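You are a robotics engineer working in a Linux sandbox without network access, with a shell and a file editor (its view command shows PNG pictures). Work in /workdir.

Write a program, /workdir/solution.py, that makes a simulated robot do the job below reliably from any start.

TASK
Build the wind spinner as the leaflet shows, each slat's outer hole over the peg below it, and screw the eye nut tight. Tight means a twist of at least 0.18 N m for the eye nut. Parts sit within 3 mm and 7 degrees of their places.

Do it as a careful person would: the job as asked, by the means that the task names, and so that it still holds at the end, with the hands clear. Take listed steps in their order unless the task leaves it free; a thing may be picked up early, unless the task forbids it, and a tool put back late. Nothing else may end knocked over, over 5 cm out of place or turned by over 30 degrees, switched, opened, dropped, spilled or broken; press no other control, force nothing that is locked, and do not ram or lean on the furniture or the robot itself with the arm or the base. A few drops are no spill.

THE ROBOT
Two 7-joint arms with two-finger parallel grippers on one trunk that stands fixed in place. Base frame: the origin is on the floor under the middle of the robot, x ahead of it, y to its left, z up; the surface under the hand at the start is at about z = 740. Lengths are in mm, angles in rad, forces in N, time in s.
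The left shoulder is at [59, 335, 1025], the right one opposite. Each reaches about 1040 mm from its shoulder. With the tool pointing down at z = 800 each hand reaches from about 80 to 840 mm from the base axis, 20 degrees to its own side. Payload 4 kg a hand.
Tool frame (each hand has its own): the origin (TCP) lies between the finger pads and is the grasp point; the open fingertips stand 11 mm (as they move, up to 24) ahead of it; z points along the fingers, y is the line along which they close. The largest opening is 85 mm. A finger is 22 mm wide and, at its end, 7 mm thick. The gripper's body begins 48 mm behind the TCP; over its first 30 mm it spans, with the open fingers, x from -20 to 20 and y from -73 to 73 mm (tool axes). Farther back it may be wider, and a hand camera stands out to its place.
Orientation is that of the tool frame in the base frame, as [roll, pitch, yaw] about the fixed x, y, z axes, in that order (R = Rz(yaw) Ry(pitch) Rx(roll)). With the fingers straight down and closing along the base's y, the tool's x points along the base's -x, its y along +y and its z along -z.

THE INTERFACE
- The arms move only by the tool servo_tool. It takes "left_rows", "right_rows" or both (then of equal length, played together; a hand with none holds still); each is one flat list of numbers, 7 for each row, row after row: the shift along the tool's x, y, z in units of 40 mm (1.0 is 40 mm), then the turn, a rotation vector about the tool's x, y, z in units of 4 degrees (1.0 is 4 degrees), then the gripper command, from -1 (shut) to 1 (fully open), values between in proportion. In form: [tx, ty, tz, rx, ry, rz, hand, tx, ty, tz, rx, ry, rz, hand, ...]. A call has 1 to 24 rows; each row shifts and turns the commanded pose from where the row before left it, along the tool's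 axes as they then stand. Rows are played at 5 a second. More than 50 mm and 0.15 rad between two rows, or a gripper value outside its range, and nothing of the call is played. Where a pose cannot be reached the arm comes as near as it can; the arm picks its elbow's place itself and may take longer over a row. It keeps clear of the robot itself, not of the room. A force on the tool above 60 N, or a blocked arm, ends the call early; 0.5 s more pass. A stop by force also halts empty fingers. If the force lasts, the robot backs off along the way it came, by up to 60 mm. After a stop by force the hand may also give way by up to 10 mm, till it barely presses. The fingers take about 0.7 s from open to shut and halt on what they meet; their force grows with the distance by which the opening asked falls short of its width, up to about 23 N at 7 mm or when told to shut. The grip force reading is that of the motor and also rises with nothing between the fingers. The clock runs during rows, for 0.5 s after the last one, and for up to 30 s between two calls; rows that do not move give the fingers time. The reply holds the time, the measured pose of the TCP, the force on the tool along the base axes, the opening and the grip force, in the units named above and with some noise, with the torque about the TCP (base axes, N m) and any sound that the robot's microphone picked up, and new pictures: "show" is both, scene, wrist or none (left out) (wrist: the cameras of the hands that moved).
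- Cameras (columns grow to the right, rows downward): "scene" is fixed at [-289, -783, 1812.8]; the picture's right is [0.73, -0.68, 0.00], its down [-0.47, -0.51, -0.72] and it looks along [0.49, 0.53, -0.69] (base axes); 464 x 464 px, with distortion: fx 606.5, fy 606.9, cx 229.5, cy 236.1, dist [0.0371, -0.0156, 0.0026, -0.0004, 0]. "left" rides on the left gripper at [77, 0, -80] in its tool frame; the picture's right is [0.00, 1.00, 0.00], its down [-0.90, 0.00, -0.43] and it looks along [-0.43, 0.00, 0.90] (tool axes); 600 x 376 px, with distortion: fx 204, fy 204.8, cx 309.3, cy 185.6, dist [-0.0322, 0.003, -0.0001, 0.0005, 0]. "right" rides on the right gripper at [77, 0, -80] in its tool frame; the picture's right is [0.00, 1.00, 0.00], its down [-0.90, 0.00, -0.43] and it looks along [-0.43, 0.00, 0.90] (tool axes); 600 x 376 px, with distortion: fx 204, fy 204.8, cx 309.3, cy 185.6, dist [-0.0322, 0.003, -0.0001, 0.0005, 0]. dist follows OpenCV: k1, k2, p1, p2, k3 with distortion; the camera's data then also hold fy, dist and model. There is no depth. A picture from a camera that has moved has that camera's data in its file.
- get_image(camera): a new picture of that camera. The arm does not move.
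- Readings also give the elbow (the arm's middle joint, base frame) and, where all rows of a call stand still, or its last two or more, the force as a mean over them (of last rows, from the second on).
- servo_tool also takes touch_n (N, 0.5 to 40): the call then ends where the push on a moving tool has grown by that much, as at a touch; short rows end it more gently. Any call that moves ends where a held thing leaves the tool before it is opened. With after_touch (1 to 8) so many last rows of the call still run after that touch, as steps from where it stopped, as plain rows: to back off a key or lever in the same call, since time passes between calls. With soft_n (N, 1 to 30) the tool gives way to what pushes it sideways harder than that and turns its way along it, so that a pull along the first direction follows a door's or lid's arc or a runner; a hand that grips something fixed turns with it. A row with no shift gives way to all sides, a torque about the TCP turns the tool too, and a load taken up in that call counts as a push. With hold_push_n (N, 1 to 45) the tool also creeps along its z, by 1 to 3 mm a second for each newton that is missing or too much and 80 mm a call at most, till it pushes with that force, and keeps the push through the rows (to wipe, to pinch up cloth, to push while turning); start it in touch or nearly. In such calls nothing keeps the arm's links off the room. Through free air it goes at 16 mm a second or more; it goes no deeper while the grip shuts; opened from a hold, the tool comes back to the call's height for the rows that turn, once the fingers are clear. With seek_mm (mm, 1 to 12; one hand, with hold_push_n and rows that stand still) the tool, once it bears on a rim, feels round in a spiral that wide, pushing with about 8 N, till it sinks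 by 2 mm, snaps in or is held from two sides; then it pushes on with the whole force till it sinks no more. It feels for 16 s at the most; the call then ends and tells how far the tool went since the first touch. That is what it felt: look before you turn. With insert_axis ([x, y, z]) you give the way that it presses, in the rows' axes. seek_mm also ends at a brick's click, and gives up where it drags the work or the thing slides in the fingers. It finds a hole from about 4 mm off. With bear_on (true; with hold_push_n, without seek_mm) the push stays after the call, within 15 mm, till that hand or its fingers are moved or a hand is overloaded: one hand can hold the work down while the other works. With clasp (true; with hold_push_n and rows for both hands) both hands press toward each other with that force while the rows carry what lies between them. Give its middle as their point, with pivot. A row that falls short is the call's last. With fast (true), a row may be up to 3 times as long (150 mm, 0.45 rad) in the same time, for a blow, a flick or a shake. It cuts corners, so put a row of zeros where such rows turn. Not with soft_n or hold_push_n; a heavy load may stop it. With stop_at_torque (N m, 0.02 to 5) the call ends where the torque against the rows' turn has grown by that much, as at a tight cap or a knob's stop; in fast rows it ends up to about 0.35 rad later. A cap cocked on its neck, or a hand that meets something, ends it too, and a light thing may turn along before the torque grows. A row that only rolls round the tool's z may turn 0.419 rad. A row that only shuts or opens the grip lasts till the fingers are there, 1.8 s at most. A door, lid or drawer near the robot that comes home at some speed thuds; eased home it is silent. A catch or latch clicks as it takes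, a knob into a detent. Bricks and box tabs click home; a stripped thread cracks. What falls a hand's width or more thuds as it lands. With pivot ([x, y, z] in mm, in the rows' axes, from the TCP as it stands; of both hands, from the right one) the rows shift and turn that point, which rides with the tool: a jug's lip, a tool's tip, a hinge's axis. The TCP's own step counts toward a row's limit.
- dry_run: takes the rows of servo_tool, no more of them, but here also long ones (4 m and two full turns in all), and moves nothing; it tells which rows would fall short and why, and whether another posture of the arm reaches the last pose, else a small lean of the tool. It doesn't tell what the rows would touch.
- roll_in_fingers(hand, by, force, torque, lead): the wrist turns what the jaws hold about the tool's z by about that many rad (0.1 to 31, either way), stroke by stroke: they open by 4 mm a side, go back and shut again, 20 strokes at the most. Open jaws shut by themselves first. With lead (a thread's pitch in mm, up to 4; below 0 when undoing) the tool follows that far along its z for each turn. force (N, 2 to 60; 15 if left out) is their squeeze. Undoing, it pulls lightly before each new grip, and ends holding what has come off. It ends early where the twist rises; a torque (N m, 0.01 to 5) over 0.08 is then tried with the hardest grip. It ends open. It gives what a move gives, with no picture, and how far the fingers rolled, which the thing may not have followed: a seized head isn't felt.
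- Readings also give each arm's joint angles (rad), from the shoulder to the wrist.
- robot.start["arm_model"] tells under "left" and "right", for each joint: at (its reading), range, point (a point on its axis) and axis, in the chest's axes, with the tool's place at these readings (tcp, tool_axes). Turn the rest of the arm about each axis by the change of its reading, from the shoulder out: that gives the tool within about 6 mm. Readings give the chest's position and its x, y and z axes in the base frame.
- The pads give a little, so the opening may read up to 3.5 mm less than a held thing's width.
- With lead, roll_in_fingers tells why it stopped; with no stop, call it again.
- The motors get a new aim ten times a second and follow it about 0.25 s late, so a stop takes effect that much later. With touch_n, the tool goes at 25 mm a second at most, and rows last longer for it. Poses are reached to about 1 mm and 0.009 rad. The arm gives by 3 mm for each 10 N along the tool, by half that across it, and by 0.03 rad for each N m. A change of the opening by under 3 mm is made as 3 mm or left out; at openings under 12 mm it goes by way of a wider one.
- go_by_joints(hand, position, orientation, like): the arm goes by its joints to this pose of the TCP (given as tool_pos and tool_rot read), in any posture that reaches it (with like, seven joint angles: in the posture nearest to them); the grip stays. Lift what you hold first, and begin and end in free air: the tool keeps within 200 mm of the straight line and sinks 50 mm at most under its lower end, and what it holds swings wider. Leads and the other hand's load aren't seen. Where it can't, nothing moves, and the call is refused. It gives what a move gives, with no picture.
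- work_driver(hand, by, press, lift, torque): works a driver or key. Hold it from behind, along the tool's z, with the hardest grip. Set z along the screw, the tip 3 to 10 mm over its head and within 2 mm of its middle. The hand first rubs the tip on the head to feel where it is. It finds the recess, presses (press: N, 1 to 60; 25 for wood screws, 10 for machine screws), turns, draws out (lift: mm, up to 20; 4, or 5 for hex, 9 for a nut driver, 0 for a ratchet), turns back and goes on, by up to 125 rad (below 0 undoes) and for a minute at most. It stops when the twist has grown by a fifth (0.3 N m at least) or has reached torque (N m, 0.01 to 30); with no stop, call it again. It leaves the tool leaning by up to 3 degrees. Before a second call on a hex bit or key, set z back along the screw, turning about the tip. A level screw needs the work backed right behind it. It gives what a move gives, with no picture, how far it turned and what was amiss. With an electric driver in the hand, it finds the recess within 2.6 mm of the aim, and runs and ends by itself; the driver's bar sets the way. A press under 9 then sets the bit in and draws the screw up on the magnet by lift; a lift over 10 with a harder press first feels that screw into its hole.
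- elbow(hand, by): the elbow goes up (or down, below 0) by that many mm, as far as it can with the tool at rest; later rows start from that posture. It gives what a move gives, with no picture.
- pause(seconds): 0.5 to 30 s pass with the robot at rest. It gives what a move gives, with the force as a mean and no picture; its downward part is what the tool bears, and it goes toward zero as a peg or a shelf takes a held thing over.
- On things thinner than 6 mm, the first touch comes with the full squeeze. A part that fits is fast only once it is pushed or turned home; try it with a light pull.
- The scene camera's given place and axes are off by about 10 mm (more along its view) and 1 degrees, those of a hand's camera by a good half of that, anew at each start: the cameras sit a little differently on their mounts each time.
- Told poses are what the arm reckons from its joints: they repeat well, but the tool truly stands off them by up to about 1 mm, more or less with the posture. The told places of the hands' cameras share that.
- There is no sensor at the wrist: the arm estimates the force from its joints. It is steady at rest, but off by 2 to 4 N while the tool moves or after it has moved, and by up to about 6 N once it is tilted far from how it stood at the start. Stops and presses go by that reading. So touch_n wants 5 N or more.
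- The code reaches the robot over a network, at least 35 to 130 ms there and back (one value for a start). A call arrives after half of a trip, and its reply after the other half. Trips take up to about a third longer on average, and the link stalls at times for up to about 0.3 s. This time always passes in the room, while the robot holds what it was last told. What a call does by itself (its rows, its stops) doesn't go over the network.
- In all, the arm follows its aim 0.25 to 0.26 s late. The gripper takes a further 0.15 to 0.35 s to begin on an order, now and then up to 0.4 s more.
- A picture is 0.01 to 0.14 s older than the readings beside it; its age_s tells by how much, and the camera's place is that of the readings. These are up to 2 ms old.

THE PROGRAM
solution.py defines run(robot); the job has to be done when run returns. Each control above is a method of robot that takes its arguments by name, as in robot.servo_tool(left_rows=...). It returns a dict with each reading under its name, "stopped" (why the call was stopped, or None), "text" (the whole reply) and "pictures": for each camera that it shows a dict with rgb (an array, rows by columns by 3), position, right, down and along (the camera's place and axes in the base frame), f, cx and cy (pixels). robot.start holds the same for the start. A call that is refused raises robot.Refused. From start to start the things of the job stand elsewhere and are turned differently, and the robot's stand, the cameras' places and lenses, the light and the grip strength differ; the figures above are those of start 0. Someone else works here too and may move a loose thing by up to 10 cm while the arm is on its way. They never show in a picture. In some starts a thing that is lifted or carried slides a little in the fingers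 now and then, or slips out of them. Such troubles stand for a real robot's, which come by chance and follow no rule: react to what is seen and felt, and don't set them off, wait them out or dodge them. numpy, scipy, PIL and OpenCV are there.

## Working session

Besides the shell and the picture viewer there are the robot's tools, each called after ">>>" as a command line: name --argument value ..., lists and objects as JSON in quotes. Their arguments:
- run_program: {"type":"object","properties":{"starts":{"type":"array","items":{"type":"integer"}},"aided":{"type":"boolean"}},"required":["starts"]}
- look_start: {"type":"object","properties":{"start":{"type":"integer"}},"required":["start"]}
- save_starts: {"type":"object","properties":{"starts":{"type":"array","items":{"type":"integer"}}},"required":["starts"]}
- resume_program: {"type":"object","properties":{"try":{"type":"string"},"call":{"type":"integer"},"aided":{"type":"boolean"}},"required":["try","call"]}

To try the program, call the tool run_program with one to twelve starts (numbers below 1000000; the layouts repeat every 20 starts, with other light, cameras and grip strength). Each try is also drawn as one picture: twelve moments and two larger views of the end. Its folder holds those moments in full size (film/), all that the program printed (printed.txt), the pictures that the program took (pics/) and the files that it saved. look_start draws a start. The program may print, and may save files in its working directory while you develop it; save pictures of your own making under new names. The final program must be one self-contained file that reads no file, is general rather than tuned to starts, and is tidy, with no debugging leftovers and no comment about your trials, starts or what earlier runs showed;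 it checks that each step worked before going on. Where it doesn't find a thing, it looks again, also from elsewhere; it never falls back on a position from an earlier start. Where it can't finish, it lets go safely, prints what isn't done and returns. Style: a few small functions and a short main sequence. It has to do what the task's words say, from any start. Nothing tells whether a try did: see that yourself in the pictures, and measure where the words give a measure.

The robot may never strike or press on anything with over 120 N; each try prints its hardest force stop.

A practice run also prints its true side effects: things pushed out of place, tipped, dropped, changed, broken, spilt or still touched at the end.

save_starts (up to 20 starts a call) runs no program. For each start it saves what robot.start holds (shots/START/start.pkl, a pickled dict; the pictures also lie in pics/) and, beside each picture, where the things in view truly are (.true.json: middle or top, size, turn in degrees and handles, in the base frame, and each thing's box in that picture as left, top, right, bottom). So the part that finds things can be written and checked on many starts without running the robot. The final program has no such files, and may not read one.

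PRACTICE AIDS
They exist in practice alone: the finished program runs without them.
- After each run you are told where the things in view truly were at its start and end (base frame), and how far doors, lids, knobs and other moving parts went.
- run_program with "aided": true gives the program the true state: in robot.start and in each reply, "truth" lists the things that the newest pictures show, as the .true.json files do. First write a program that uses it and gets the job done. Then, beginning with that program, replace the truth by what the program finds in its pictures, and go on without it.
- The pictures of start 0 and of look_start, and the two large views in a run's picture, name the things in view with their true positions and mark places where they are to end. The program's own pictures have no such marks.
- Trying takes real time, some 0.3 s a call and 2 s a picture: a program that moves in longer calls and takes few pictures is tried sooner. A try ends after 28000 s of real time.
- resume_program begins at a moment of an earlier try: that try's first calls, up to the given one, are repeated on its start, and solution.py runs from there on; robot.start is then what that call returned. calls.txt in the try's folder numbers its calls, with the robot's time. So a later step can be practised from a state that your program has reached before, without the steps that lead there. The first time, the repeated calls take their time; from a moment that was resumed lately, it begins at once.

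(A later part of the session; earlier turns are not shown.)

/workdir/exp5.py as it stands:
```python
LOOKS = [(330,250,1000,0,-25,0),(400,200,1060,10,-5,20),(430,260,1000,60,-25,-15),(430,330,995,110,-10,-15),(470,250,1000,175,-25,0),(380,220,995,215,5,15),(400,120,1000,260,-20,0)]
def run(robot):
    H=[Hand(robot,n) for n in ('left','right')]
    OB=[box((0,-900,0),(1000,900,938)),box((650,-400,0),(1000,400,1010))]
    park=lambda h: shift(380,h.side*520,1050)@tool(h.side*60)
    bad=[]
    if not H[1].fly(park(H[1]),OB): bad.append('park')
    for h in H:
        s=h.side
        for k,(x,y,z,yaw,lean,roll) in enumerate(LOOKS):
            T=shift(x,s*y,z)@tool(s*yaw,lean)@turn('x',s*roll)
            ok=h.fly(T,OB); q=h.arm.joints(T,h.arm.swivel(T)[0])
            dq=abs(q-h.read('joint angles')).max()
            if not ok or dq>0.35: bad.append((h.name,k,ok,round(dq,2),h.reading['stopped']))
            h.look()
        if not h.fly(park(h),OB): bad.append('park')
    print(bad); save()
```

View /workdir/my/z.png

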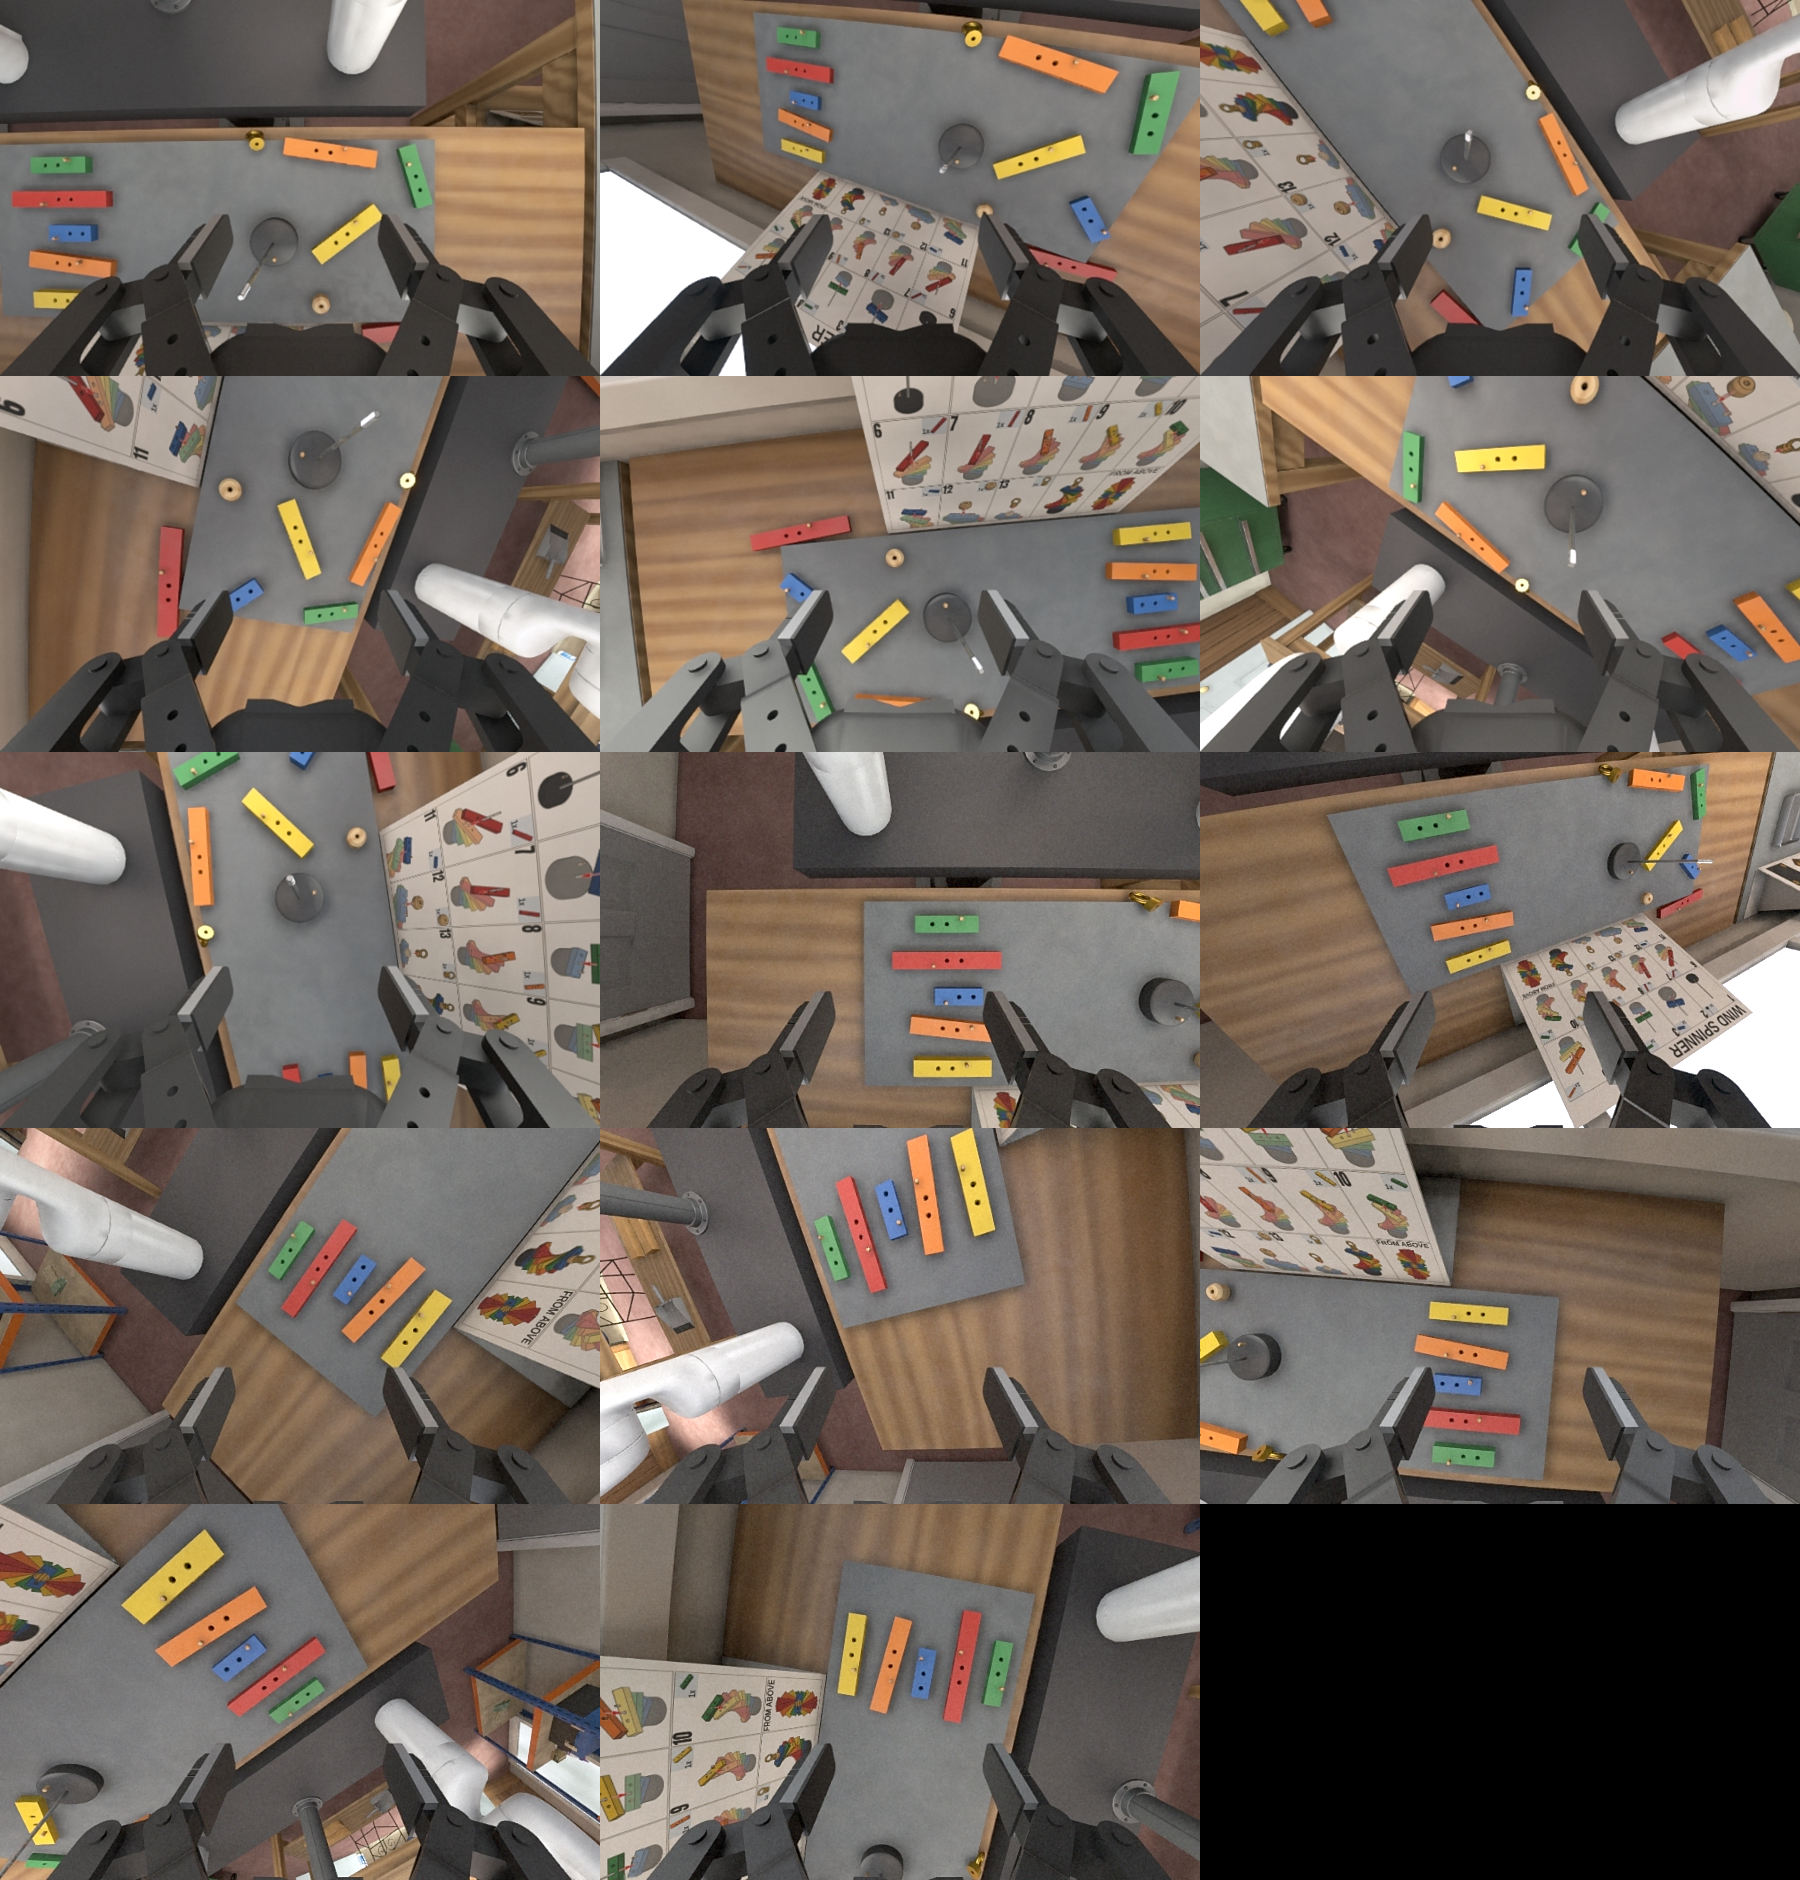

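```bash
cd /workdir; sed -i 's/        if not h.fly(park(h),OB): bad.append(.park.)$/        if h.side>0 and not h.fly(shift(380,520,1050)@tool(200),OB): bad.append("park")/' exp5.py; cat src/[a-d]_*.py exp_common.py exp5.py > solution.py; tail -4 solution.py
```

```text
            if not ok or dq>0.35: bad.append((h.name,k,ok,round(dq,2),h.reading['stopped']))
            h.look()
        if h.side>0 and not h.fly(shift(380,520,1050)@tool(200),OB): bad.append("park")
    print(bad); save()
```

>>> run_program --starts '[20,21,22,24,25,26,27,28,29,30,31,32]'

```text
start 20: the program ran to its end; ended at 72 s after 30 calls; force stops 0; side effects: none; picture: runs/014_start20/film.png
truly, at the start (base frame, mm): spinner rod middle [387.0, -35.0, 845.0], turned 86.0 degrees; blue slat middle [309.0, 307.0, 765.0], turned 113.0 degrees; green slat middle [266.0, -340.0, 765.0], turned 90.0 degrees; yellow slat middle [326.0, 170.0, 765.0], turned -90.0 degrees; orange slat middle [449.0, -449.0, 765.0], turned -10.0 degrees; red slat middle [386.0, 180.0, 765.0], turned 90.0 degrees; red slat middle [326.0, -340.0, 765.0], turned -90.0 degrees; orange slat middle [270.0, 174.0, 765.0], turned 81.0 degrees; yellow slat middle [506.0, -330.0, 765.0], turned 90.0 degrees; green slat middle [493.0, 251.0, 765.0], turned -48.0 degrees; blue slat middle [386.0, -320.0, 765.0], turned -90.0 degrees; pine bead middle [506.0, 120.0, 764.0], turned -90.0 degrees; eye nut middle [300.0, 26.0, 764.0], turned 140.0 degrees; wind spinner leaflet middle [648.0, -80.0, 873.0], turned -90.0 degrees; grey work board middle [386.0, -80.0, 747.0], turned -90.0 degrees
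truly, at the end (base frame, mm): spinner rod middle [387.0, -35.0, 845.0], turned 86.0 degrees; blue slat middle [309.0, 307.0, 765.0], turned 113.0 degrees; green slat middle [266.0, -340.0, 765.0], turned 90.0 degrees; yellow slat middle [326.0, 170.0, 765.0], turned -90.0 degrees; orange slat middle [449.0, -449.0, 765.0], turned -10.0 degrees; red slat middle [386.0, 180.0, 765.0], turned 90.0 degrees; red slat middle [326.0, -340.0, 765.0], turned -90.0 degrees; orange slat middle [270.0, 174.0, 765.0], turned 81.0 degrees; yellow slat middle [506.0, -330.0, 765.0], turned 90.0 degrees; green slat middle [493.0, 251.0, 765.0], turned -48.0 degrees; blue slat middle [386.0, -320.0, 765.0], turned -90.0 degrees; pine bead middle [506.0, 120.0, 764.0], turned -90.0 degrees; eye nut middle [300.0, 26.0, 764.0], turned 140.0 degrees; grey work board middle [386.0, -80.0, 747.0], turned -90.0 degrees; wind spinner leaflet middle [648.0, -80.0, 873.0], turned -90.0 degrees
[]

start 21: the program ran to its end; ended at 74 s after 30 calls; force stops 0; side effects: none; picture: runs/014_start21/film.png
truly, at the start (base frame, mm): spinner rod middle [425.0, -56.0, 845.0], turned 163.0 degrees; blue slat middle [576.0, 385.0, 750.0], turned 176.0 degrees; green slat middle [307.0, -261.0, 765.0], turned -82.0 degrees; yellow slat middle [376.0, 220.0, 765.0], turned -90.0 degrees; orange slat middle [501.0, -369.0, 765.0], turned 85.0 degrees; red slat middle [436.0, 230.0, 765.0], turned 90.0 degrees; red slat middle [376.0, -290.0, 765.0], turned -90.0 degrees; orange slat middle [294.0, 214.0, 765.0], turned 103.0 degrees; yellow slat middle [556.0, -280.0, 765.0], turned 90.0 degrees; green slat middle [495.0, 327.0, 765.0], turned 110.0 degrees; blue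 slat middle [436.0, -270.0, 765.0], turned -90.0 degrees; pine bead middle [556.0, 170.0, 764.0], turned -90.0 degrees; eye nut middle [313.0, 28.0, 764.0], turned 18.0 degrees; grey work board middle [436.0, -30.0, 747.0], turned -90.0 degrees; wind spinner leaflet middle [698.0, -30.0, 873.0], turned -90.0 degrees
truly, at the end (base frame, mm): spinner rod middle [425.0, -56.0, 845.0], turned 163.0 degrees; blue slat middle [576.0, 385.0, 750.0], turned 176.0 degrees; green slat middle [307.0, -261.0, 765.0], turned -82.0 degrees; yellow slat middle [376.0, 220.0, 765.0], turned -90.0 degrees; orange slat middle [501.0, -369.0, 765.0], turned 85.0 degrees; red slat middle [436.0, 230.0, 765.0], turned 90.0 degrees; red slat middle [376.0, -290.0, 765.0], turned -90.0 degrees; orange slat middle [294.0, 214.0, 765.0], turned 103.0 degrees; yellow slat middle [556.0, -280.0, 765.0], turned 90.0 degrees; green slat middle [495.0, 327.0, 765.0], turned 110.0 degrees; blue slat middle [436.0, -270.0, 765.0], turned -90.0 degrees; pine bead middle [556.0, 170.0, 764.0], turned -90.0 degrees; eye nut middle [313.0, 28.0, 764.0], turned 18.0 degrees; grey work board middle [436.0, -30.0, 747.0], turned -90.0 degrees; wind spinner leaflet middle [698.0, -30.0, 873.0], turned -90.0 degrees
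[]

start 22: the program ran to its end; ended at 73 s after 30 calls; force stops 0; side effects: none; picture: runs/014_start22/film.png
truly, at the start (base frame, mm): spinner rod middle [430.0, -29.0, 845.0], turned 142.0 degrees; blue slat middle [456.0, 395.0, 747.0], turned -178.0 degrees; green slat middle [361.0, -248.0, 765.0], turned 145.0 degrees; yellow slat middle [426.0, 220.0, 765.0], turned -90.0 degrees; orange slat middle [546.0, -346.0, 765.0], turned -99.0 degrees; red slat middle [614.0, 380.0, 764.0], turned 94.0 degrees; red slat middle [442.0, -292.0, 765.0], turned -90.0 degrees; orange slat middle [354.0, 256.0, 765.0], turned -84.0 degrees; yellow slat middle [606.0, -280.0, 765.0], turned 90.0 degrees; green slat middle [546.0, 210.0, 765.0], turned -90.0 degrees; blue slat middle [486.0, -270.0, 765.0], turned -90.0 degrees; pine bead middle [606.0, 170.0, 764.0], turned -90.0 degrees; eye nut middle [568.0, 62.0, 764.0], turned 10.0 degrees; grey work board middle [486.0, -30.0, 747.0], turned -90.0 degrees; wind spinner leaflet middle [748.0, -30.0, 873.0], turned -90.0 degrees
truly, at the end (base frame, mm): spinner rod middle [430.0, -29.0, 845.0], turned 142.0 degrees; blue slat middle [456.0, 395.0, 747.0], turned -178.0 degrees; green slat middle [361.0, -248.0, 765.0], turned 145.0 degrees; yellow slat middle [426.0, 220.0, 765.0], turned -90.0 degrees; orange slat middle [546.0, -346.0, 765.0], turned -99.0 degrees; red slat middle [614.0, 380.0, 764.0], turned 94.0 degrees; red slat middle [442.0, -292.0, 765.0], turned -90.0 degrees; orange slat middle [354.0, 256.0, 765.0], turned -84.0 degrees; yellow slat middle [606.0, -280.0, 765.0], turned 90.0 degrees; green slat middle [546.0, 210.0, 765.0], turned -90.0 degrees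; blue slat middle [486.0, -270.0, 765.0], turned -90.0 degrees; pine bead middle [606.0, 170.0, 764.0], turned -90.0 degrees; eye nut middle [568.0, 62.0, 764.0], turned 10.0 degrees; grey work board middle [486.0, -30.0, 747.0], turned -90.0 degrees; wind spinner leaflet middle [748.0, -30.0, 873.0], turned -90.0 degrees
[]

start 24: the program ran to its end; ended at 73 s after 30 calls; force stops 0; side effects: none; picture: runs/014_start24/film.png
truly, at the start (base frame, mm): spinner rod middle [427.0, 16.0, 845.0], turned 5.0 degrees; blue slat middle [474.0, 377.0, 764.0], turned -145.0 degrees; green slat middle [316.0, -290.0, 765.0], turned 90.0 degrees; yellow slat middle [384.0, 245.0, 765.0], turned -117.0 degrees; orange slat middle [496.0, -300.0, 765.0], turned -90.0 degrees; red slat middle [602.0, 316.0, 764.0], turned 70.0 degrees; red slat middle [376.0, -290.0, 765.0], turned -90.0 degrees; orange slat middle [316.0, 240.0, 765.0], turned -90.0 degrees; yellow slat middle [556.0, -280.0, 765.0], turned 90.0 degrees; green slat middle [496.0, 210.0, 765.0], turned -90.0 degrees; blue slat middle [428.0, -353.0, 765.0], turned 98.0 degrees; pine bead middle [556.0, 170.0, 764.0], turned -90.0 degrees; eye nut middle [335.0, 32.0, 764.0], turned 169.0 degrees; grey work board middle [436.0, -30.0, 747.0], turned -90.0 degrees; wind spinner leaflet middle [698.0, -30.0, 873.0], turned -90.0 degrees
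truly, at the end (base frame, mm): spinner rod middle [427.0, 16.0, 845.0], turned 5.0 degrees; blue slat middle [474.0, 377.0, 764.0], turned -145.0 degrees; green slat middle [316.0, -290.0, 765.0], turned 90.0 degrees; yellow slat middle [384.0, 245.0, 765.0], turned -117.0 degrees; orange slat middle [496.0, -300.0, 765.0], turned -90.0 degrees; red slat middle [602.0, 316.0, 764.0], turned 70.0 degrees; red slat middle [376.0, -290.0, 765.0], turned -90.0 degrees; orange slat middle [316.0, 240.0, 765.0], turned -90.0 degrees; yellow slat middle [556.0, -280.0, 765.0], turned 90.0 degrees; green slat middle [496.0, 210.0, 765.0], turned -90.0 degrees; blue slat middle [428.0, -353.0, 765.0], turned 98.0 degrees; pine bead middle [556.0, 170.0, 764.0], turned -90.0 degrees; eye nut middle [335.0, 32.0, 764.0], turned 169.0 degrees; grey work board middle [436.0, -30.0, 747.0], turned -90.0 degrees; wind spinner leaflet middle [698.0, -30.0, 873.0], turned -90.0 degrees
[]

start 25: the program ran to its end; ended at 72 s after 30 calls; force stops 0; side effects: none; picture: runs/014_start25/film.png
truly, at the start (base frame, mm): spinner rod middle [516.0, -80.0, 845.0], turned -90.0 degrees; blue slat middle [636.0, 246.0, 765.0], turned -123.0 degrees; green slat middle [378.0, -300.0, 765.0], turned 97.0 degrees; yellow slat middle [561.0, 338.0, 750.0], turned -178.0 degrees; orange slat middle [546.0, -350.0, 765.0], turned -90.0 degrees; red slat middle [426.0, 139.0, 765.0], turned 91.0 degrees; red slat middle [426.0, -340.0, 765.0], turned -90.0 degrees; orange slat middle [366.0, 190.0, 765.0], turned -90.0 degrees; yellow slat middle [606.0, -330.0, 765.0], turned 90.0 degrees; green slat middle [545.0, 203.0, 765.0], turned -111.0 degrees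; blue slat middle [486.0, -320.0, 765.0], turned -90.0 degrees; pine bead middle [606.0, 120.0, 764.0], turned -90.0 degrees; eye nut middle [421.0, -45.0, 764.0], turned -32.0 degrees; grey work board middle [486.0, -80.0, 747.0], turned -90.0 degrees; wind spinner leaflet middle [748.0, -80.0, 873.0], turned -90.0 degrees
truly, at the end (base frame, mm): spinner rod middle [516.0, -80.0, 845.0], turned -90.0 degrees; blue slat middle [636.0, 246.0, 765.0], turned -123.0 degrees; green slat middle [378.0, -300.0, 765.0], turned 97.0 degrees; yellow slat middle [561.0, 338.0, 750.0], turned -178.0 degrees; orange slat middle [546.0, -350.0, 765.0], turned -90.0 degrees; red slat middle [426.0, 139.0, 765.0], turned 91.0 degrees; red slat middle [426.0, -340.0, 765.0], turned -90.0 degrees; orange slat middle [366.0, 190.0, 765.0], turned -90.0 degrees; yellow slat middle [606.0, -330.0, 765.0], turned 90.0 degrees; green slat middle [545.0, 203.0, 765.0], turned -111.0 degrees; blue slat middle [486.0, -320.0, 765.0], turned -90.0 degrees; pine bead middle [606.0, 120.0, 764.0], turned -90.0 degrees; eye nut middle [421.0, -45.0, 764.0], turned -32.0 degrees; grey work board middle [486.0, -80.0, 747.0], turned -90.0 degrees; wind spinner leaflet middle [748.0, -80.0, 873.0], turned -90.0 degrees; scrap tray middle [508.0, 810.0, 752.0], turned -90.0 degrees
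[]

start 26: the program ran to its end; ended at 74 s after 30 calls; force stops 0; side effects: none; picture: runs/014_start26/film.png
truly, at the start (base frame, mm): spinner rod middle [434.0, -115.0, 845.0], turned -33.0 degrees; blue slat middle [572.0, 349.0, 750.0], turned -9.0 degrees; green slat middle [351.0, -361.0, 765.0], turned -93.0 degrees; yellow slat middle [426.0, 170.0, 765.0], turned -90.0 degrees; orange slat middle [546.0, -350.0, 765.0], turned -90.0 degrees; red slat middle [486.0, 180.0, 765.0], turned 90.0 degrees; red slat middle [414.0, -302.0, 765.0], turned 83.0 degrees; orange slat middle [376.0, 219.0, 765.0], turned -91.0 degrees; yellow slat middle [606.0, -330.0, 765.0], turned 90.0 degrees; green slat middle [652.0, 293.0, 764.0], turned 175.0 degrees; blue slat middle [495.0, -344.0, 765.0], turned -79.0 degrees; pine bead middle [606.0, 120.0, 764.0], turned -90.0 degrees; eye nut middle [409.0, -21.0, 764.0], turned 149.0 degrees; grey work board middle [486.0, -80.0, 747.0], turned -90.0 degrees; wind spinner leaflet middle [748.0, -80.0, 873.0], turned -90.0 degrees
truly, at the end (base frame, mm): spinner rod middle [434.0, -115.0, 845.0], turned -33.0 degrees; blue slat middle [572.0, 349.0, 750.0], turned -9.0 degrees; green slat middle [351.0, -361.0, 765.0], turned -93.0 degrees; yellow slat middle [426.0, 170.0, 765.0], turned -90.0 degrees; orange slat middle [546.0, -350.0, 765.0], turned -90.0 degrees; red slat middle [486.0, 180.0, 765.0], turned 90.0 degrees; red slat middle [414.0, -302.0, 765.0], turned 83.0 degrees; orange slat middle [376.0, 219.0, 765.0], turned -91.0 degrees; yellow slat middle [606.0, -330.0, 765.0], turned 90.0 degrees; green slat middle [652.0, 293.0, 764.0], turned 175.0 degrees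; blue slat middle [495.0, -344.0, 765.0], turned -79.0 degrees; pine bead middle [606.0, 120.0, 764.0], turned -90.0 degrees; eye nut middle [409.0, -21.0, 764.0], turned 149.0 degrees; grey work board middle [486.0, -80.0, 747.0], turned -90.0 degrees; wind spinner leaflet middle [748.0, -80.0, 873.0], turned -90.0 degrees; scrap tray middle [508.0, 810.0, 752.0], turned -90.0 degrees
[]

start 27: the program ran to its end; ended at 73 s after 30 calls; force stops 0; side effects: none; picture: runs/014_start27/film.png
truly, at the start (base frame, mm): spinner rod middle [377.0, 29.0, 845.0], turned -10.0 degrees; blue slat middle [501.0, 311.0, 765.0], turned -46.0 degrees; green slat middle [316.0, -240.0, 765.0], turned 90.0 degrees; yellow slat middle [376.0, 270.0, 765.0], turned -90.0 degrees; orange slat middle [496.0, -250.0, 765.0], turned -90.0 degrees; red slat middle [436.0, 280.0, 765.0], turned 90.0 degrees; red slat middle [376.0, -240.0, 765.0], turned -90.0 degrees; orange slat middle [316.0, 313.0, 765.0], turned -76.0 degrees; yellow slat middle [542.0, -278.0, 765.0], turned 89.0 degrees; green slat middle [471.0, 411.0, 765.0], turned -5.0 degrees; blue slat middle [436.0, -220.0, 765.0], turned -90.0 degrees; pine bead middle [556.0, 220.0, 764.0], turned -90.0 degrees; eye nut middle [441.0, -103.0, 764.0], turned 34.0 degrees; wind spinner leaflet middle [698.0, 20.0, 873.0], turned -90.0 degrees; grey work board middle [436.0, 20.0, 747.0], turned -90.0 degrees
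truly, at the end (base frame, mm): spinner rod middle [377.0, 29.0, 845.0], turned -10.0 degrees; blue slat middle [501.0, 311.0, 765.0], turned -46.0 degrees; green slat middle [316.0, -240.0, 765.0], turned 90.0 degrees; yellow slat middle [376.0, 270.0, 765.0], turned -90.0 degrees; orange slat middle [496.0, -250.0, 765.0], turned -90.0 degrees; red slat middle [436.0, 280.0, 765.0], turned 90.0 degrees; red slat middle [376.0, -240.0, 765.0], turned -90.0 degrees; orange slat middle [316.0, 313.0, 765.0], turned -76.0 degrees; yellow slat middle [542.0, -278.0, 765.0], turned 89.0 degrees; green slat middle [471.0, 411.0, 765.0], turned -5.0 degrees; blue slat middle [436.0, -220.0, 765.0], turned -90.0 degrees; pine bead middle [556.0, 220.0, 764.0], turned -90.0 degrees; eye nut middle [441.0, -103.0, 764.0], turned 34.0 degrees; grey work board middle [436.0, 20.0, 747.0], turned -90.0 degrees; wind spinner leaflet middle [698.0, 20.0, 873.0], turned -90.0 degrees
[]

start 28: the program ran to its end; ended at 90 s after 32 calls; force stops 0; side effects: none; picture: runs/014_start28/film.png
truly, at the start (base frame, mm): spinner rod middle [408.0, 119.0, 845.0], turned 81.0 degrees; blue slat middle [511.0, 443.0, 765.0], turned 139.0 degrees; green slat middle [266.0, -190.0, 765.0], turned 90.0 degrees; yellow slat middle [349.0, 464.0, 765.0], turned 177.0 degrees; orange slat middle [446.0, -200.0, 765.0], turned -90.0 degrees; red slat middle [334.0, 291.0, 765.0], turned 98.0 degrees; red slat middle [326.0, -190.0, 765.0], turned -90.0 degrees; orange slat middle [266.0, 340.0, 765.0], turned -90.0 degrees; yellow slat middle [496.0, -208.0, 765.0], turned -86.0 degrees; green slat middle [446.0, 310.0, 765.0], turned -90.0 degrees; blue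 slat middle [380.0, -197.0, 765.0], turned 93.0 degrees; pine bead middle [506.0, 270.0, 764.0], turned -90.0 degrees; eye nut middle [502.0, 23.0, 764.0], turned -74.0 degrees; grey work board middle [386.0, 70.0, 747.0], turned -90.0 degrees; wind spinner leaflet middle [648.0, 70.0, 873.0], turned -90.0 degrees
truly, at the end (base frame, mm): spinner rod middle [408.0, 119.0, 845.0], turned 81.0 degrees; blue slat middle [511.0, 443.0, 765.0], turned 139.0 degrees; green slat middle [266.0, -190.0, 765.0], turned 90.0 degrees; yellow slat middle [349.0, 464.0, 765.0], turned 177.0 degrees; orange slat middle [446.0, -200.0, 765.0], turned -90.0 degrees; red slat middle [334.0, 291.0, 765.0], turned 98.0 degrees; red slat middle [326.0, -190.0, 765.0], turned -90.0 degrees; orange slat middle [266.0, 340.0, 765.0], turned -90.0 degrees; yellow slat middle [496.0, -208.0, 765.0], turned -86.0 degrees; green slat middle [446.0, 310.0, 765.0], turned -90.0 degrees; blue slat middle [380.0, -197.0, 765.0], turned 93.0 degrees; pine bead middle [506.0, 270.0, 764.0], turned -90.0 degrees; eye nut middle [502.0, 23.0, 764.0], turned -74.0 degrees; grey work board middle [386.0, 70.0, 747.0], turned -90.0 degrees; wind spinner leaflet middle [648.0, 70.0, 873.0], turned -90.0 degrees
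[]

start 29: the program ran to its end; ended at 73 s after 30 calls; force stops 0; side effects: none; picture: runs/014_start29/film.png
truly, at the start (base frame, mm): spinner rod middle [458.0, -29.0, 845.0], turned 116.0 degrees; blue slat middle [633.0, 173.0, 765.0], turned 179.0 degrees; green slat middle [366.0, -340.0, 765.0], turned 90.0 degrees; yellow slat middle [429.0, 316.0, 765.0], turned -96.0 degrees; orange slat middle [546.0, -350.0, 765.0], turned -90.0 degrees; red slat middle [486.0, 180.0, 765.0], turned 90.0 degrees; red slat middle [426.0, -340.0, 765.0], turned -90.0 degrees; orange slat middle [386.0, 150.0, 765.0], turned 57.0 degrees; yellow slat middle [606.0, -330.0, 765.0], turned 90.0 degrees; green slat middle [531.0, 288.0, 765.0], turned 91.0 degrees; blue slat middle [479.0, -343.0, 765.0], turned 96.0 degrees; pine bead middle [606.0, 120.0, 764.0], turned -90.0 degrees; eye nut middle [322.0, -160.0, 757.0], turned -71.0 degrees; grey work board middle [486.0, -80.0, 747.0], turned -90.0 degrees; wind spinner leaflet middle [748.0, -80.0, 873.0], turned -90.0 degrees
truly, at the end (base frame, mm): spinner rod middle [458.0, -29.0, 845.0], turned 116.0 degrees; blue slat middle [633.0, 173.0, 765.0], turned 179.0 degrees; green slat middle [366.0, -340.0, 765.0], turned 90.0 degrees; yellow slat middle [429.0, 316.0, 765.0], turned -96.0 degrees; orange slat middle [546.0, -350.0, 765.0], turned -90.0 degrees; red slat middle [486.0, 180.0, 765.0], turned 90.0 degrees; red slat middle [426.0, -340.0, 765.0], turned -90.0 degrees; orange slat middle [386.0, 150.0, 765.0], turned 57.0 degrees; yellow slat middle [606.0, -330.0, 765.0], turned 90.0 degrees; green slat middle [531.0, 288.0, 765.0], turned 91.0 degrees; blue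 slat middle [479.0, -343.0, 765.0], turned 96.0 degrees; pine bead middle [606.0, 120.0, 764.0], turned -90.0 degrees; eye nut middle [322.0, -160.0, 757.0], turned -71.0 degrees; grey work board middle [486.0, -80.0, 747.0], turned -90.0 degrees; wind spinner leaflet middle [748.0, -80.0, 873.0], turned -90.0 degrees; scrap tray middle [508.0, 810.0, 752.0], turned -90.0 degrees
[]

start 30: the program ran to its end; ended at 90 s after 32 calls; force stops 0; side effects: none; picture: runs/014_start30/film.png
truly, at the start (base frame, mm): spinner rod middle [397.0, 34.0, 845.0], turned 28.0 degrees; blue slat middle [613.0, 463.0, 750.0], turned -85.0 degrees; green slat middle [301.0, -283.0, 765.0], turned 73.0 degrees; yellow slat middle [376.0, 320.0, 765.0], turned -90.0 degrees; orange slat middle [496.0, -200.0, 765.0], turned -90.0 degrees; red slat middle [469.0, 474.0, 765.0], turned 153.0 degrees; red slat middle [376.0, -190.0, 765.0], turned -90.0 degrees; orange slat middle [316.0, 340.0, 765.0], turned -90.0 degrees; yellow slat middle [556.0, -180.0, 765.0], turned 90.0 degrees; green slat middle [551.0, 350.0, 765.0], turned -120.0 degrees; blue slat middle [442.0, -210.0, 765.0], turned 104.0 degrees; pine bead middle [556.0, 270.0, 764.0], turned -90.0 degrees; eye nut middle [509.0, -22.0, 764.0], turned 122.0 degrees; grey work board middle [436.0, 70.0, 747.0], turned -90.0 degrees; wind spinner leaflet middle [698.0, 70.0, 873.0], turned -90.0 degrees
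truly, at the end (base frame, mm): spinner rod middle [397.0, 34.0, 845.0], turned 28.0 degrees; blue slat middle [613.0, 463.0, 750.0], turned -85.0 degrees; green slat middle [301.0, -283.0, 765.0], turned 73.0 degrees; yellow slat middle [376.0, 320.0, 765.0], turned -90.0 degrees; orange slat middle [496.0, -200.0, 765.0], turned -90.0 degrees; red slat middle [469.0, 474.0, 765.0], turned 153.0 degrees; red slat middle [376.0, -190.0, 765.0], turned -90.0 degrees; orange slat middle [316.0, 340.0, 765.0], turned -90.0 degrees; yellow slat middle [556.0, -180.0, 765.0], turned 90.0 degrees; green slat middle [551.0, 350.0, 765.0], turned -120.0 degrees; blue slat middle [442.0, -210.0, 765.0], turned 104.0 degrees; pine bead middle [556.0, 270.0, 764.0], turned -90.0 degrees; eye nut middle [509.0, -22.0, 764.0], turned 122.0 degrees; grey work board middle [436.0, 70.0, 747.0], turned -90.0 degrees; wind spinner leaflet middle [698.0, 70.0, 873.0], turned -90.0 degrees
[]

start 31: the program ran to its end; ended at 89 s after 32 calls; force stops 0; side effects: none; picture: runs/014_start31/film.png
truly, at the start (base frame, mm): spinner rod middle [397.0, 135.0, 845.0], turned 75.0 degrees; blue slat middle [558.0, 374.0, 761.0], turned 178.0 degrees; green slat middle [249.0, -179.0, 765.0], turned -84.0 degrees; yellow slat middle [319.0, 307.0, 765.0], turned -90.0 degrees; orange slat middle [442.0, -212.0, 765.0], turned -90.0 degrees; red slat middle [379.0, 317.0, 765.0], turned 90.0 degrees; red slat middle [322.0, -203.0, 765.0], turned -90.0 degrees; orange slat middle [259.0, 327.0, 765.0], turned -90.0 degrees; yellow slat middle [502.0, -192.0, 765.0], turned 90.0 degrees; green slat middle [439.0, 298.0, 765.0], turned -90.0 degrees;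 blue slat middle [381.0, -183.0, 765.0], turned -90.0 degrees; pine bead middle [499.0, 258.0, 764.0], turned -90.0 degrees; eye nut middle [266.0, 115.0, 764.0], turned 5.0 degrees; grey work board middle [380.0, 57.0, 747.0], turned -90.0 degrees; wind spinner leaflet middle [648.0, 70.0, 873.0], turned -90.0 degrees
truly, at the end (base frame, mm): spinner rod middle [397.0, 135.0, 845.0], turned 75.0 degrees; blue slat middle [558.0, 374.0, 761.0], turned 178.0 degrees; green slat middle [249.0, -179.0, 765.0], turned -84.0 degrees; yellow slat middle [319.0, 307.0, 765.0], turned -90.0 degrees; orange slat middle [442.0, -212.0, 765.0], turned -90.0 degrees; red slat middle [379.0, 317.0, 765.0], turned 90.0 degrees; red slat middle [322.0, -203.0, 765.0], turned -90.0 degrees; orange slat middle [259.0, 327.0, 765.0], turned -90.0 degrees; yellow slat middle [502.0, -192.0, 765.0], turned 90.0 degrees; green slat middle [439.0, 298.0, 765.0], turned -90.0 degrees; blue slat middle [381.0, -183.0, 765.0], turned -90.0 degrees; pine bead middle [499.0, 258.0, 764.0], turned -90.0 degrees; eye nut middle [266.0, 115.0, 764.0], turned 5.0 degrees; grey work board middle [380.0, 57.0, 747.0], turned -90.0 degrees; wind spinner leaflet middle [648.0, 70.0, 873.0], turned -90.0 degrees
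[]

start 32: the program ran to its end; ended at 79 s after 30 calls; force stops 0; side effects: none; picture: runs/014_start32/film.png
truly, at the start (base frame, mm): spinner rod middle [485.0, 169.0, 845.0], turned 145.0 degrees; blue slat middle [603.0, 441.0, 761.0], turned -100.0 degrees; green slat middle [357.0, -267.0, 765.0], turned -86.0 degrees; yellow slat middle [383.0, 269.0, 765.0], turned 10.0 degrees; orange slat middle [539.0, -246.0, 765.0], turned -90.0 degrees; red slat middle [489.0, 328.0, 765.0], turned -91.0 degrees; red slat middle [431.0, -262.0, 765.0], turned -92.0 degrees; orange slat middle [533.0, 408.0, 765.0], turned 92.0 degrees; yellow slat middle [618.0, -301.0, 765.0], turned -87.0 degrees; green slat middle [631.0, 271.0, 765.0], turned -1.0 degrees; blue slat middle [480.0, -216.0, 765.0], turned -90.0 degrees; pine bead middle [603.0, 223.0, 764.0], turned -90.0 degrees; eye nut middle [433.0, -39.0, 764.0], turned 157.0 degrees; grey work board middle [481.0, 24.0, 747.0], turned -90.0 degrees; wind spinner leaflet middle [748.0, 20.0, 873.0], turned -90.0 degrees
truly, at the end (base frame, mm): spinner rod middle [485.0, 169.0, 845.0], turned 145.0 degrees; blue slat middle [603.0, 441.0, 761.0], turned -100.0 degrees; green slat middle [357.0, -267.0, 765.0], turned -86.0 degrees; yellow slat middle [383.0, 269.0, 765.0], turned 10.0 degrees; orange slat middle [539.0, -246.0, 765.0], turned -90.0 degrees; red slat middle [489.0, 328.0, 765.0], turned -91.0 degrees; red slat middle [431.0, -262.0, 765.0], turned -92.0 degrees; orange slat middle [533.0, 408.0, 765.0], turned 92.0 degrees; yellow slat middle [618.0, -301.0, 765.0], turned -87.0 degrees; green slat middle [631.0, 271.0, 765.0], turned -1.0 degrees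; blue slat middle [480.0, -216.0, 765.0], turned -90.0 degrees; pine bead middle [603.0, 223.0, 764.0], turned -90.0 degrees; eye nut middle [433.0, -39.0, 764.0], turned 157.0 degrees; grey work board middle [481.0, 24.0, 747.0], turned -90.0 degrees; wind spinner leaflet middle [748.0, 20.0, 873.0], turned -90.0 degrees
[]
```

>>> run_program --starts '[33,34,35,36,38,39]'

```text
start 33: the program ran to its end; ended at 80 s after 30 calls; force stops 0; side effects: none; picture: runs/015_start33/film.png
truly, at the start (base frame, mm): spinner rod middle [411.0, 112.0, 845.0], turned -149.0 degrees; blue slat middle [518.0, 305.0, 765.0], turned 12.0 degrees; green slat middle [256.0, -288.0, 765.0], turned -94.0 degrees; yellow slat middle [330.0, 294.0, 765.0], turned 92.0 degrees; orange slat middle [446.0, -250.0, 765.0], turned -90.0 degrees; red slat middle [386.0, 280.0, 765.0], turned 90.0 degrees; red slat middle [326.0, -240.0, 765.0], turned -90.0 degrees; orange slat middle [266.0, 290.0, 765.0], turned -90.0 degrees; yellow slat middle [506.0, -230.0, 765.0], turned 90.0 degrees; green slat middle [459.0, 409.0, 765.0], turned 95.0 degrees; blue slat middle [389.0, -205.0, 765.0], turned 71.0 degrees; pine bead middle [506.0, 220.0, 764.0], turned -90.0 degrees; eye nut middle [255.0, 36.0, 764.0], turned 118.0 degrees; grey work board middle [386.0, 20.0, 747.0], turned -90.0 degrees; wind spinner leaflet middle [648.0, 20.0, 873.0], turned -90.0 degrees
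truly, at the end (base frame, mm): spinner rod middle [411.0, 112.0, 845.0], turned -149.0 degrees; blue slat middle [518.0, 305.0, 765.0], turned 12.0 degrees; green slat middle [256.0, -288.0, 765.0], turned -94.0 degrees; yellow slat middle [330.0, 294.0, 765.0], turned 92.0 degrees; orange slat middle [446.0, -250.0, 765.0], turned -90.0 degrees; red slat middle [386.0, 280.0, 765.0], turned 90.0 degrees; red slat middle [326.0, -240.0, 765.0], turned -90.0 degrees; orange slat middle [266.0, 290.0, 765.0], turned -90.0 degrees; yellow slat middle [506.0, -230.0, 765.0], turned 90.0 degrees; green slat middle [459.0, 409.0, 765.0], turned 95.0 degrees; blue slat middle [389.0, -205.0, 765.0], turned 71.0 degrees; pine bead middle [506.0, 220.0, 764.0], turned -90.0 degrees; eye nut middle [255.0, 36.0, 764.0], turned 118.0 degrees; grey work board middle [386.0, 20.0, 747.0], turned -90.0 degrees; wind spinner leaflet middle [648.0, 20.0, 873.0], turned -90.0 degrees
[]

start 34: the program ran to its end; ended at 71 s after 30 calls; force stops 0; side effects: none; picture: runs/015_start34/film.png
truly, at the start (base frame, mm): spinner rod middle [410.0, 20.0, 845.0], turned 11.0 degrees; blue slat middle [560.0, 405.0, 759.0], turned -82.0 degrees; green slat middle [316.0, -290.0, 765.0], turned 90.0 degrees; yellow slat middle [376.0, 220.0, 765.0], turned -90.0 degrees; orange slat middle [532.0, -387.0, 765.0], turned -179.0 degrees; red slat middle [436.0, 230.0, 765.0], turned 90.0 degrees; red slat middle [376.0, -290.0, 765.0], turned -90.0 degrees; orange slat middle [319.0, 318.0, 765.0], turned -94.0 degrees; yellow slat middle [556.0, -280.0, 765.0], turned 90.0 degrees; green slat middle [521.0, 268.0, 765.0], turned -98.0 degrees; blue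 slat middle [436.0, -270.0, 765.0], turned -90.0 degrees; pine bead middle [556.0, 170.0, 764.0], turned -90.0 degrees; eye nut middle [488.0, 109.0, 764.0], turned -130.0 degrees; wind spinner leaflet middle [698.0, -30.0, 873.0], turned -90.0 degrees; grey work board middle [436.0, -30.0, 747.0], turned -90.0 degrees
truly, at the end (base frame, mm): spinner rod middle [410.0, 20.0, 845.0], turned 11.0 degrees; blue slat middle [560.0, 405.0, 759.0], turned -82.0 degrees; green slat middle [316.0, -290.0, 765.0], turned 90.0 degrees; yellow slat middle [376.0, 220.0, 765.0], turned -90.0 degrees; orange slat middle [532.0, -387.0, 765.0], turned -179.0 degrees; red slat middle [436.0, 230.0, 765.0], turned 90.0 degrees; red slat middle [376.0, -290.0, 765.0], turned -90.0 degrees; orange slat middle [319.0, 318.0, 765.0], turned -94.0 degrees; yellow slat middle [556.0, -280.0, 765.0], turned 90.0 degrees; green slat middle [521.0, 268.0, 765.0], turned -98.0 degrees; blue slat middle [436.0, -270.0, 765.0], turned -90.0 degrees; pine bead middle [556.0, 170.0, 764.0], turned -90.0 degrees; eye nut middle [488.0, 109.0, 764.0], turned -130.0 degrees; grey work board middle [436.0, -30.0, 747.0], turned -90.0 degrees; wind spinner leaflet middle [698.0, -30.0, 873.0], turned -90.0 degrees
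[]

start 35: the program ran to its end; ended at 74 s after 30 calls; force stops 0; side effects: none; picture: runs/015_start35/film.png
truly, at the start (base frame, mm): spinner rod middle [344.0, -55.0, 845.0], turned -7.0 degrees; blue slat middle [534.0, 340.0, 765.0], turned 83.0 degrees; green slat middle [266.0, -290.0, 765.0], turned 90.0 degrees; yellow slat middle [326.0, 220.0, 765.0], turned -90.0 degrees; orange slat middle [446.0, -300.0, 765.0], turned -90.0 degrees; red slat middle [386.0, 230.0, 765.0], turned 90.0 degrees; red slat middle [326.0, -290.0, 765.0], turned -90.0 degrees; orange slat middle [266.0, 240.0, 765.0], turned -90.0 degrees; yellow slat middle [513.0, -377.0, 765.0], turned -108.0 degrees; green slat middle [452.0, 339.0, 765.0], turned -81.0 degrees; blue slat middle [386.0, -270.0, 765.0], turned -90.0 degrees; pine bead middle [506.0, 170.0, 764.0], turned -90.0 degrees; eye nut middle [222.0, 59.0, 757.0], turned -111.0 degrees; wind spinner leaflet middle [648.0, -30.0, 873.0], turned -90.0 degrees; grey work board middle [386.0, -30.0, 747.0], turned -90.0 degrees
truly, at the end (base frame, mm): spinner rod middle [344.0, -55.0, 845.0], turned -7.0 degrees; blue slat middle [534.0, 340.0, 765.0], turned 83.0 degrees; green slat middle [266.0, -290.0, 765.0], turned 90.0 degrees; yellow slat middle [326.0, 220.0, 765.0], turned -90.0 degrees; orange slat middle [446.0, -300.0, 765.0], turned -90.0 degrees; red slat middle [386.0, 230.0, 765.0], turned 90.0 degrees; red slat middle [326.0, -290.0, 765.0], turned -90.0 degrees; orange slat middle [266.0, 240.0, 765.0], turned -90.0 degrees; yellow slat middle [513.0, -377.0, 765.0], turned -108.0 degrees; green slat middle [452.0, 339.0, 765.0], turned -81.0 degrees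; blue slat middle [386.0, -270.0, 765.0], turned -90.0 degrees; pine bead middle [506.0, 170.0, 764.0], turned -90.0 degrees; eye nut middle [222.0, 59.0, 757.0], turned -111.0 degrees; grey work board middle [386.0, -30.0, 747.0], turned -90.0 degrees; wind spinner leaflet middle [648.0, -30.0, 873.0], turned -90.0 degrees
[]

start 36: the program ran to its end; ended at 90 s after 32 calls; force stops 0; side effects: none; picture: runs/015_start36/film.png
truly, at the start (base frame, mm): spinner rod middle [476.0, 130.0, 845.0], turned 43.0 degrees; blue slat middle [658.0, 405.0, 762.0], turned -179.0 degrees; green slat middle [372.0, -176.0, 765.0], turned 84.0 degrees; yellow slat middle [634.0, 497.0, 757.0], turned 146.0 degrees; orange slat middle [546.0, -200.0, 765.0], turned -90.0 degrees; red slat middle [505.0, 338.0, 765.0], turned -109.0 degrees; red slat middle [426.0, -190.0, 765.0], turned -90.0 degrees; orange slat middle [366.0, 340.0, 765.0], turned -90.0 degrees; yellow slat middle [606.0, -180.0, 765.0], turned 90.0 degrees; green slat middle [642.0, 324.0, 765.0], turned -5.0 degrees; blue slat middle [486.0, -170.0, 765.0], turned -90.0 degrees; pine bead middle [606.0, 270.0, 764.0], turned -90.0 degrees; eye nut middle [535.0, 21.0, 764.0], turned -53.0 degrees; grey work board middle [486.0, 70.0, 747.0], turned -90.0 degrees; wind spinner leaflet middle [748.0, 70.0, 873.0], turned -90.0 degrees
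truly, at the end (base frame, mm): spinner rod middle [476.0, 130.0, 845.0], turned 43.0 degrees; blue slat middle [658.0, 405.0, 762.0], turned -179.0 degrees; green slat middle [372.0, -176.0, 765.0], turned 84.0 degrees; yellow slat middle [634.0, 497.0, 757.0], turned 146.0 degrees; orange slat middle [546.0, -200.0, 765.0], turned -90.0 degrees; red slat middle [505.0, 338.0, 765.0], turned -109.0 degrees; red slat middle [426.0, -190.0, 765.0], turned -90.0 degrees; orange slat middle [366.0, 340.0, 765.0], turned -90.0 degrees; yellow slat middle [606.0, -180.0, 765.0], turned 90.0 degrees; green slat middle [642.0, 324.0, 765.0], turned -5.0 degrees; blue slat middle [486.0, -170.0, 765.0], turned -90.0 degrees; pine bead middle [606.0, 270.0, 764.0], turned -90.0 degrees; eye nut middle [535.0, 21.0, 764.0], turned -53.0 degrees; grey work board middle [486.0, 70.0, 747.0], turned -90.0 degrees; wind spinner leaflet middle [748.0, 70.0, 873.0], turned -90.0 degrees
[]

start 38: the program ran to its end; ended at 74 s after 30 calls; force stops 0; side effects: none; picture: runs/015_start38/film.png
truly, at the start (base frame, mm): spinner rod middle [416.0, -29.0, 845.0], turned 52.0 degrees; blue slat middle [551.0, 294.0, 765.0], turned -168.0 degrees; green slat middle [322.0, -390.0, 765.0], turned -80.0 degrees; yellow slat middle [376.0, 170.0, 765.0], turned -90.0 degrees; orange slat middle [496.0, -350.0, 765.0], turned -90.0 degrees; red slat middle [432.0, 268.0, 765.0], turned -87.0 degrees; red slat middle [376.0, -340.0, 765.0], turned -90.0 degrees; orange slat middle [316.0, 190.0, 765.0], turned -90.0 degrees; yellow slat middle [556.0, -330.0, 765.0], turned 90.0 degrees; green slat middle [535.0, 189.0, 765.0], turned 20.0 degrees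; blue slat middle [442.0, -360.0, 765.0], turned 72.0 degrees; pine bead middle [556.0, 120.0, 764.0], turned -90.0 degrees; eye nut middle [327.0, -226.0, 764.0], turned -101.0 degrees; grey work board middle [436.0, -80.0, 747.0], turned -90.0 degrees; wind spinner leaflet middle [698.0, -80.0, 873.0], turned -90.0 degrees
truly, at the end (base frame, mm): spinner rod middle [416.0, -29.0, 845.0], turned 52.0 degrees; blue slat middle [551.0, 294.0, 765.0], turned -168.0 degrees; green slat middle [322.0, -390.0, 765.0], turned -80.0 degrees; yellow slat middle [376.0, 170.0, 765.0], turned -90.0 degrees; orange slat middle [496.0, -350.0, 765.0], turned -90.0 degrees; red slat middle [432.0, 268.0, 765.0], turned -87.0 degrees; red slat middle [376.0, -340.0, 765.0], turned -90.0 degrees; orange slat middle [316.0, 190.0, 765.0], turned -90.0 degrees; yellow slat middle [556.0, -330.0, 765.0], turned 90.0 degrees; green slat middle [535.0, 189.0, 765.0], turned 20.0 degrees; blue slat middle [442.0, -360.0, 765.0], turned 72.0 degrees; pine bead middle [556.0, 120.0, 764.0], turned -90.0 degrees; eye nut middle [327.0, -226.0, 764.0], turned -101.0 degrees; grey work board middle [436.0, -80.0, 747.0], turned -90.0 degrees; wind spinner leaflet middle [698.0, -80.0, 873.0], turned -90.0 degrees
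[]

start 39: the program ran to its end; ended at 90 s after 32 calls; force stops 0; side effects: none; picture: runs/015_start39/film.png
truly, at the start (base frame, mm): spinner rod middle [377.0, 93.0, 845.0], turned 46.0 degrees; blue slat middle [544.0, 329.0, 765.0], turned -173.0 degrees; green slat middle [297.0, -225.0, 765.0], turned -62.0 degrees; yellow slat middle [375.0, 420.0, 765.0], turned 91.0 degrees; orange slat middle [496.0, -200.0, 765.0], turned -90.0 degrees; red slat middle [443.0, 398.0, 765.0], turned 84.0 degrees; red slat middle [376.0, -190.0, 765.0], turned -90.0 degrees; orange slat middle [316.0, 340.0, 765.0], turned -90.0 degrees; yellow slat middle [568.0, -220.0, 765.0], turned -95.0 degrees; green slat middle [616.0, 424.0, 756.0], turned 93.0 degrees; blue slat middle [436.0, -170.0, 765.0], turned -90.0 degrees; pine bead middle [556.0, 270.0, 764.0], turned -90.0 degrees; eye nut middle [452.0, -61.0, 764.0], turned 162.0 degrees; grey work board middle [436.0, 70.0, 747.0], turned -90.0 degrees; wind spinner leaflet middle [698.0, 70.0, 873.0], turned -90.0 degrees
truly, at the end (base frame, mm): spinner rod middle [377.0, 93.0, 845.0], turned 46.0 degrees; blue slat middle [544.0, 329.0, 765.0], turned -173.0 degrees; green slat middle [297.0, -225.0, 765.0], turned -62.0 degrees; yellow slat middle [375.0, 420.0, 765.0], turned 91.0 degrees; orange slat middle [496.0, -200.0, 765.0], turned -90.0 degrees; red slat middle [443.0, 398.0, 765.0], turned 84.0 degrees; red slat middle [376.0, -190.0, 765.0], turned -90.0 degrees; orange slat middle [316.0, 340.0, 765.0], turned -90.0 degrees; yellow slat middle [568.0, -220.0, 765.0], turned -95.0 degrees; green slat middle [616.0, 424.0, 756.0], turned 93.0 degrees; blue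 slat middle [436.0, -170.0, 765.0], turned -90.0 degrees; pine bead middle [556.0, 270.0, 764.0], turned -90.0 degrees; eye nut middle [452.0, -61.0, 764.0], turned 162.0 degrees; grey work board middle [436.0, 70.0, 747.0], turned -90.0 degrees; wind spinner leaflet middle [698.0, 70.0, 873.0], turned -90.0 degrees
[]
```

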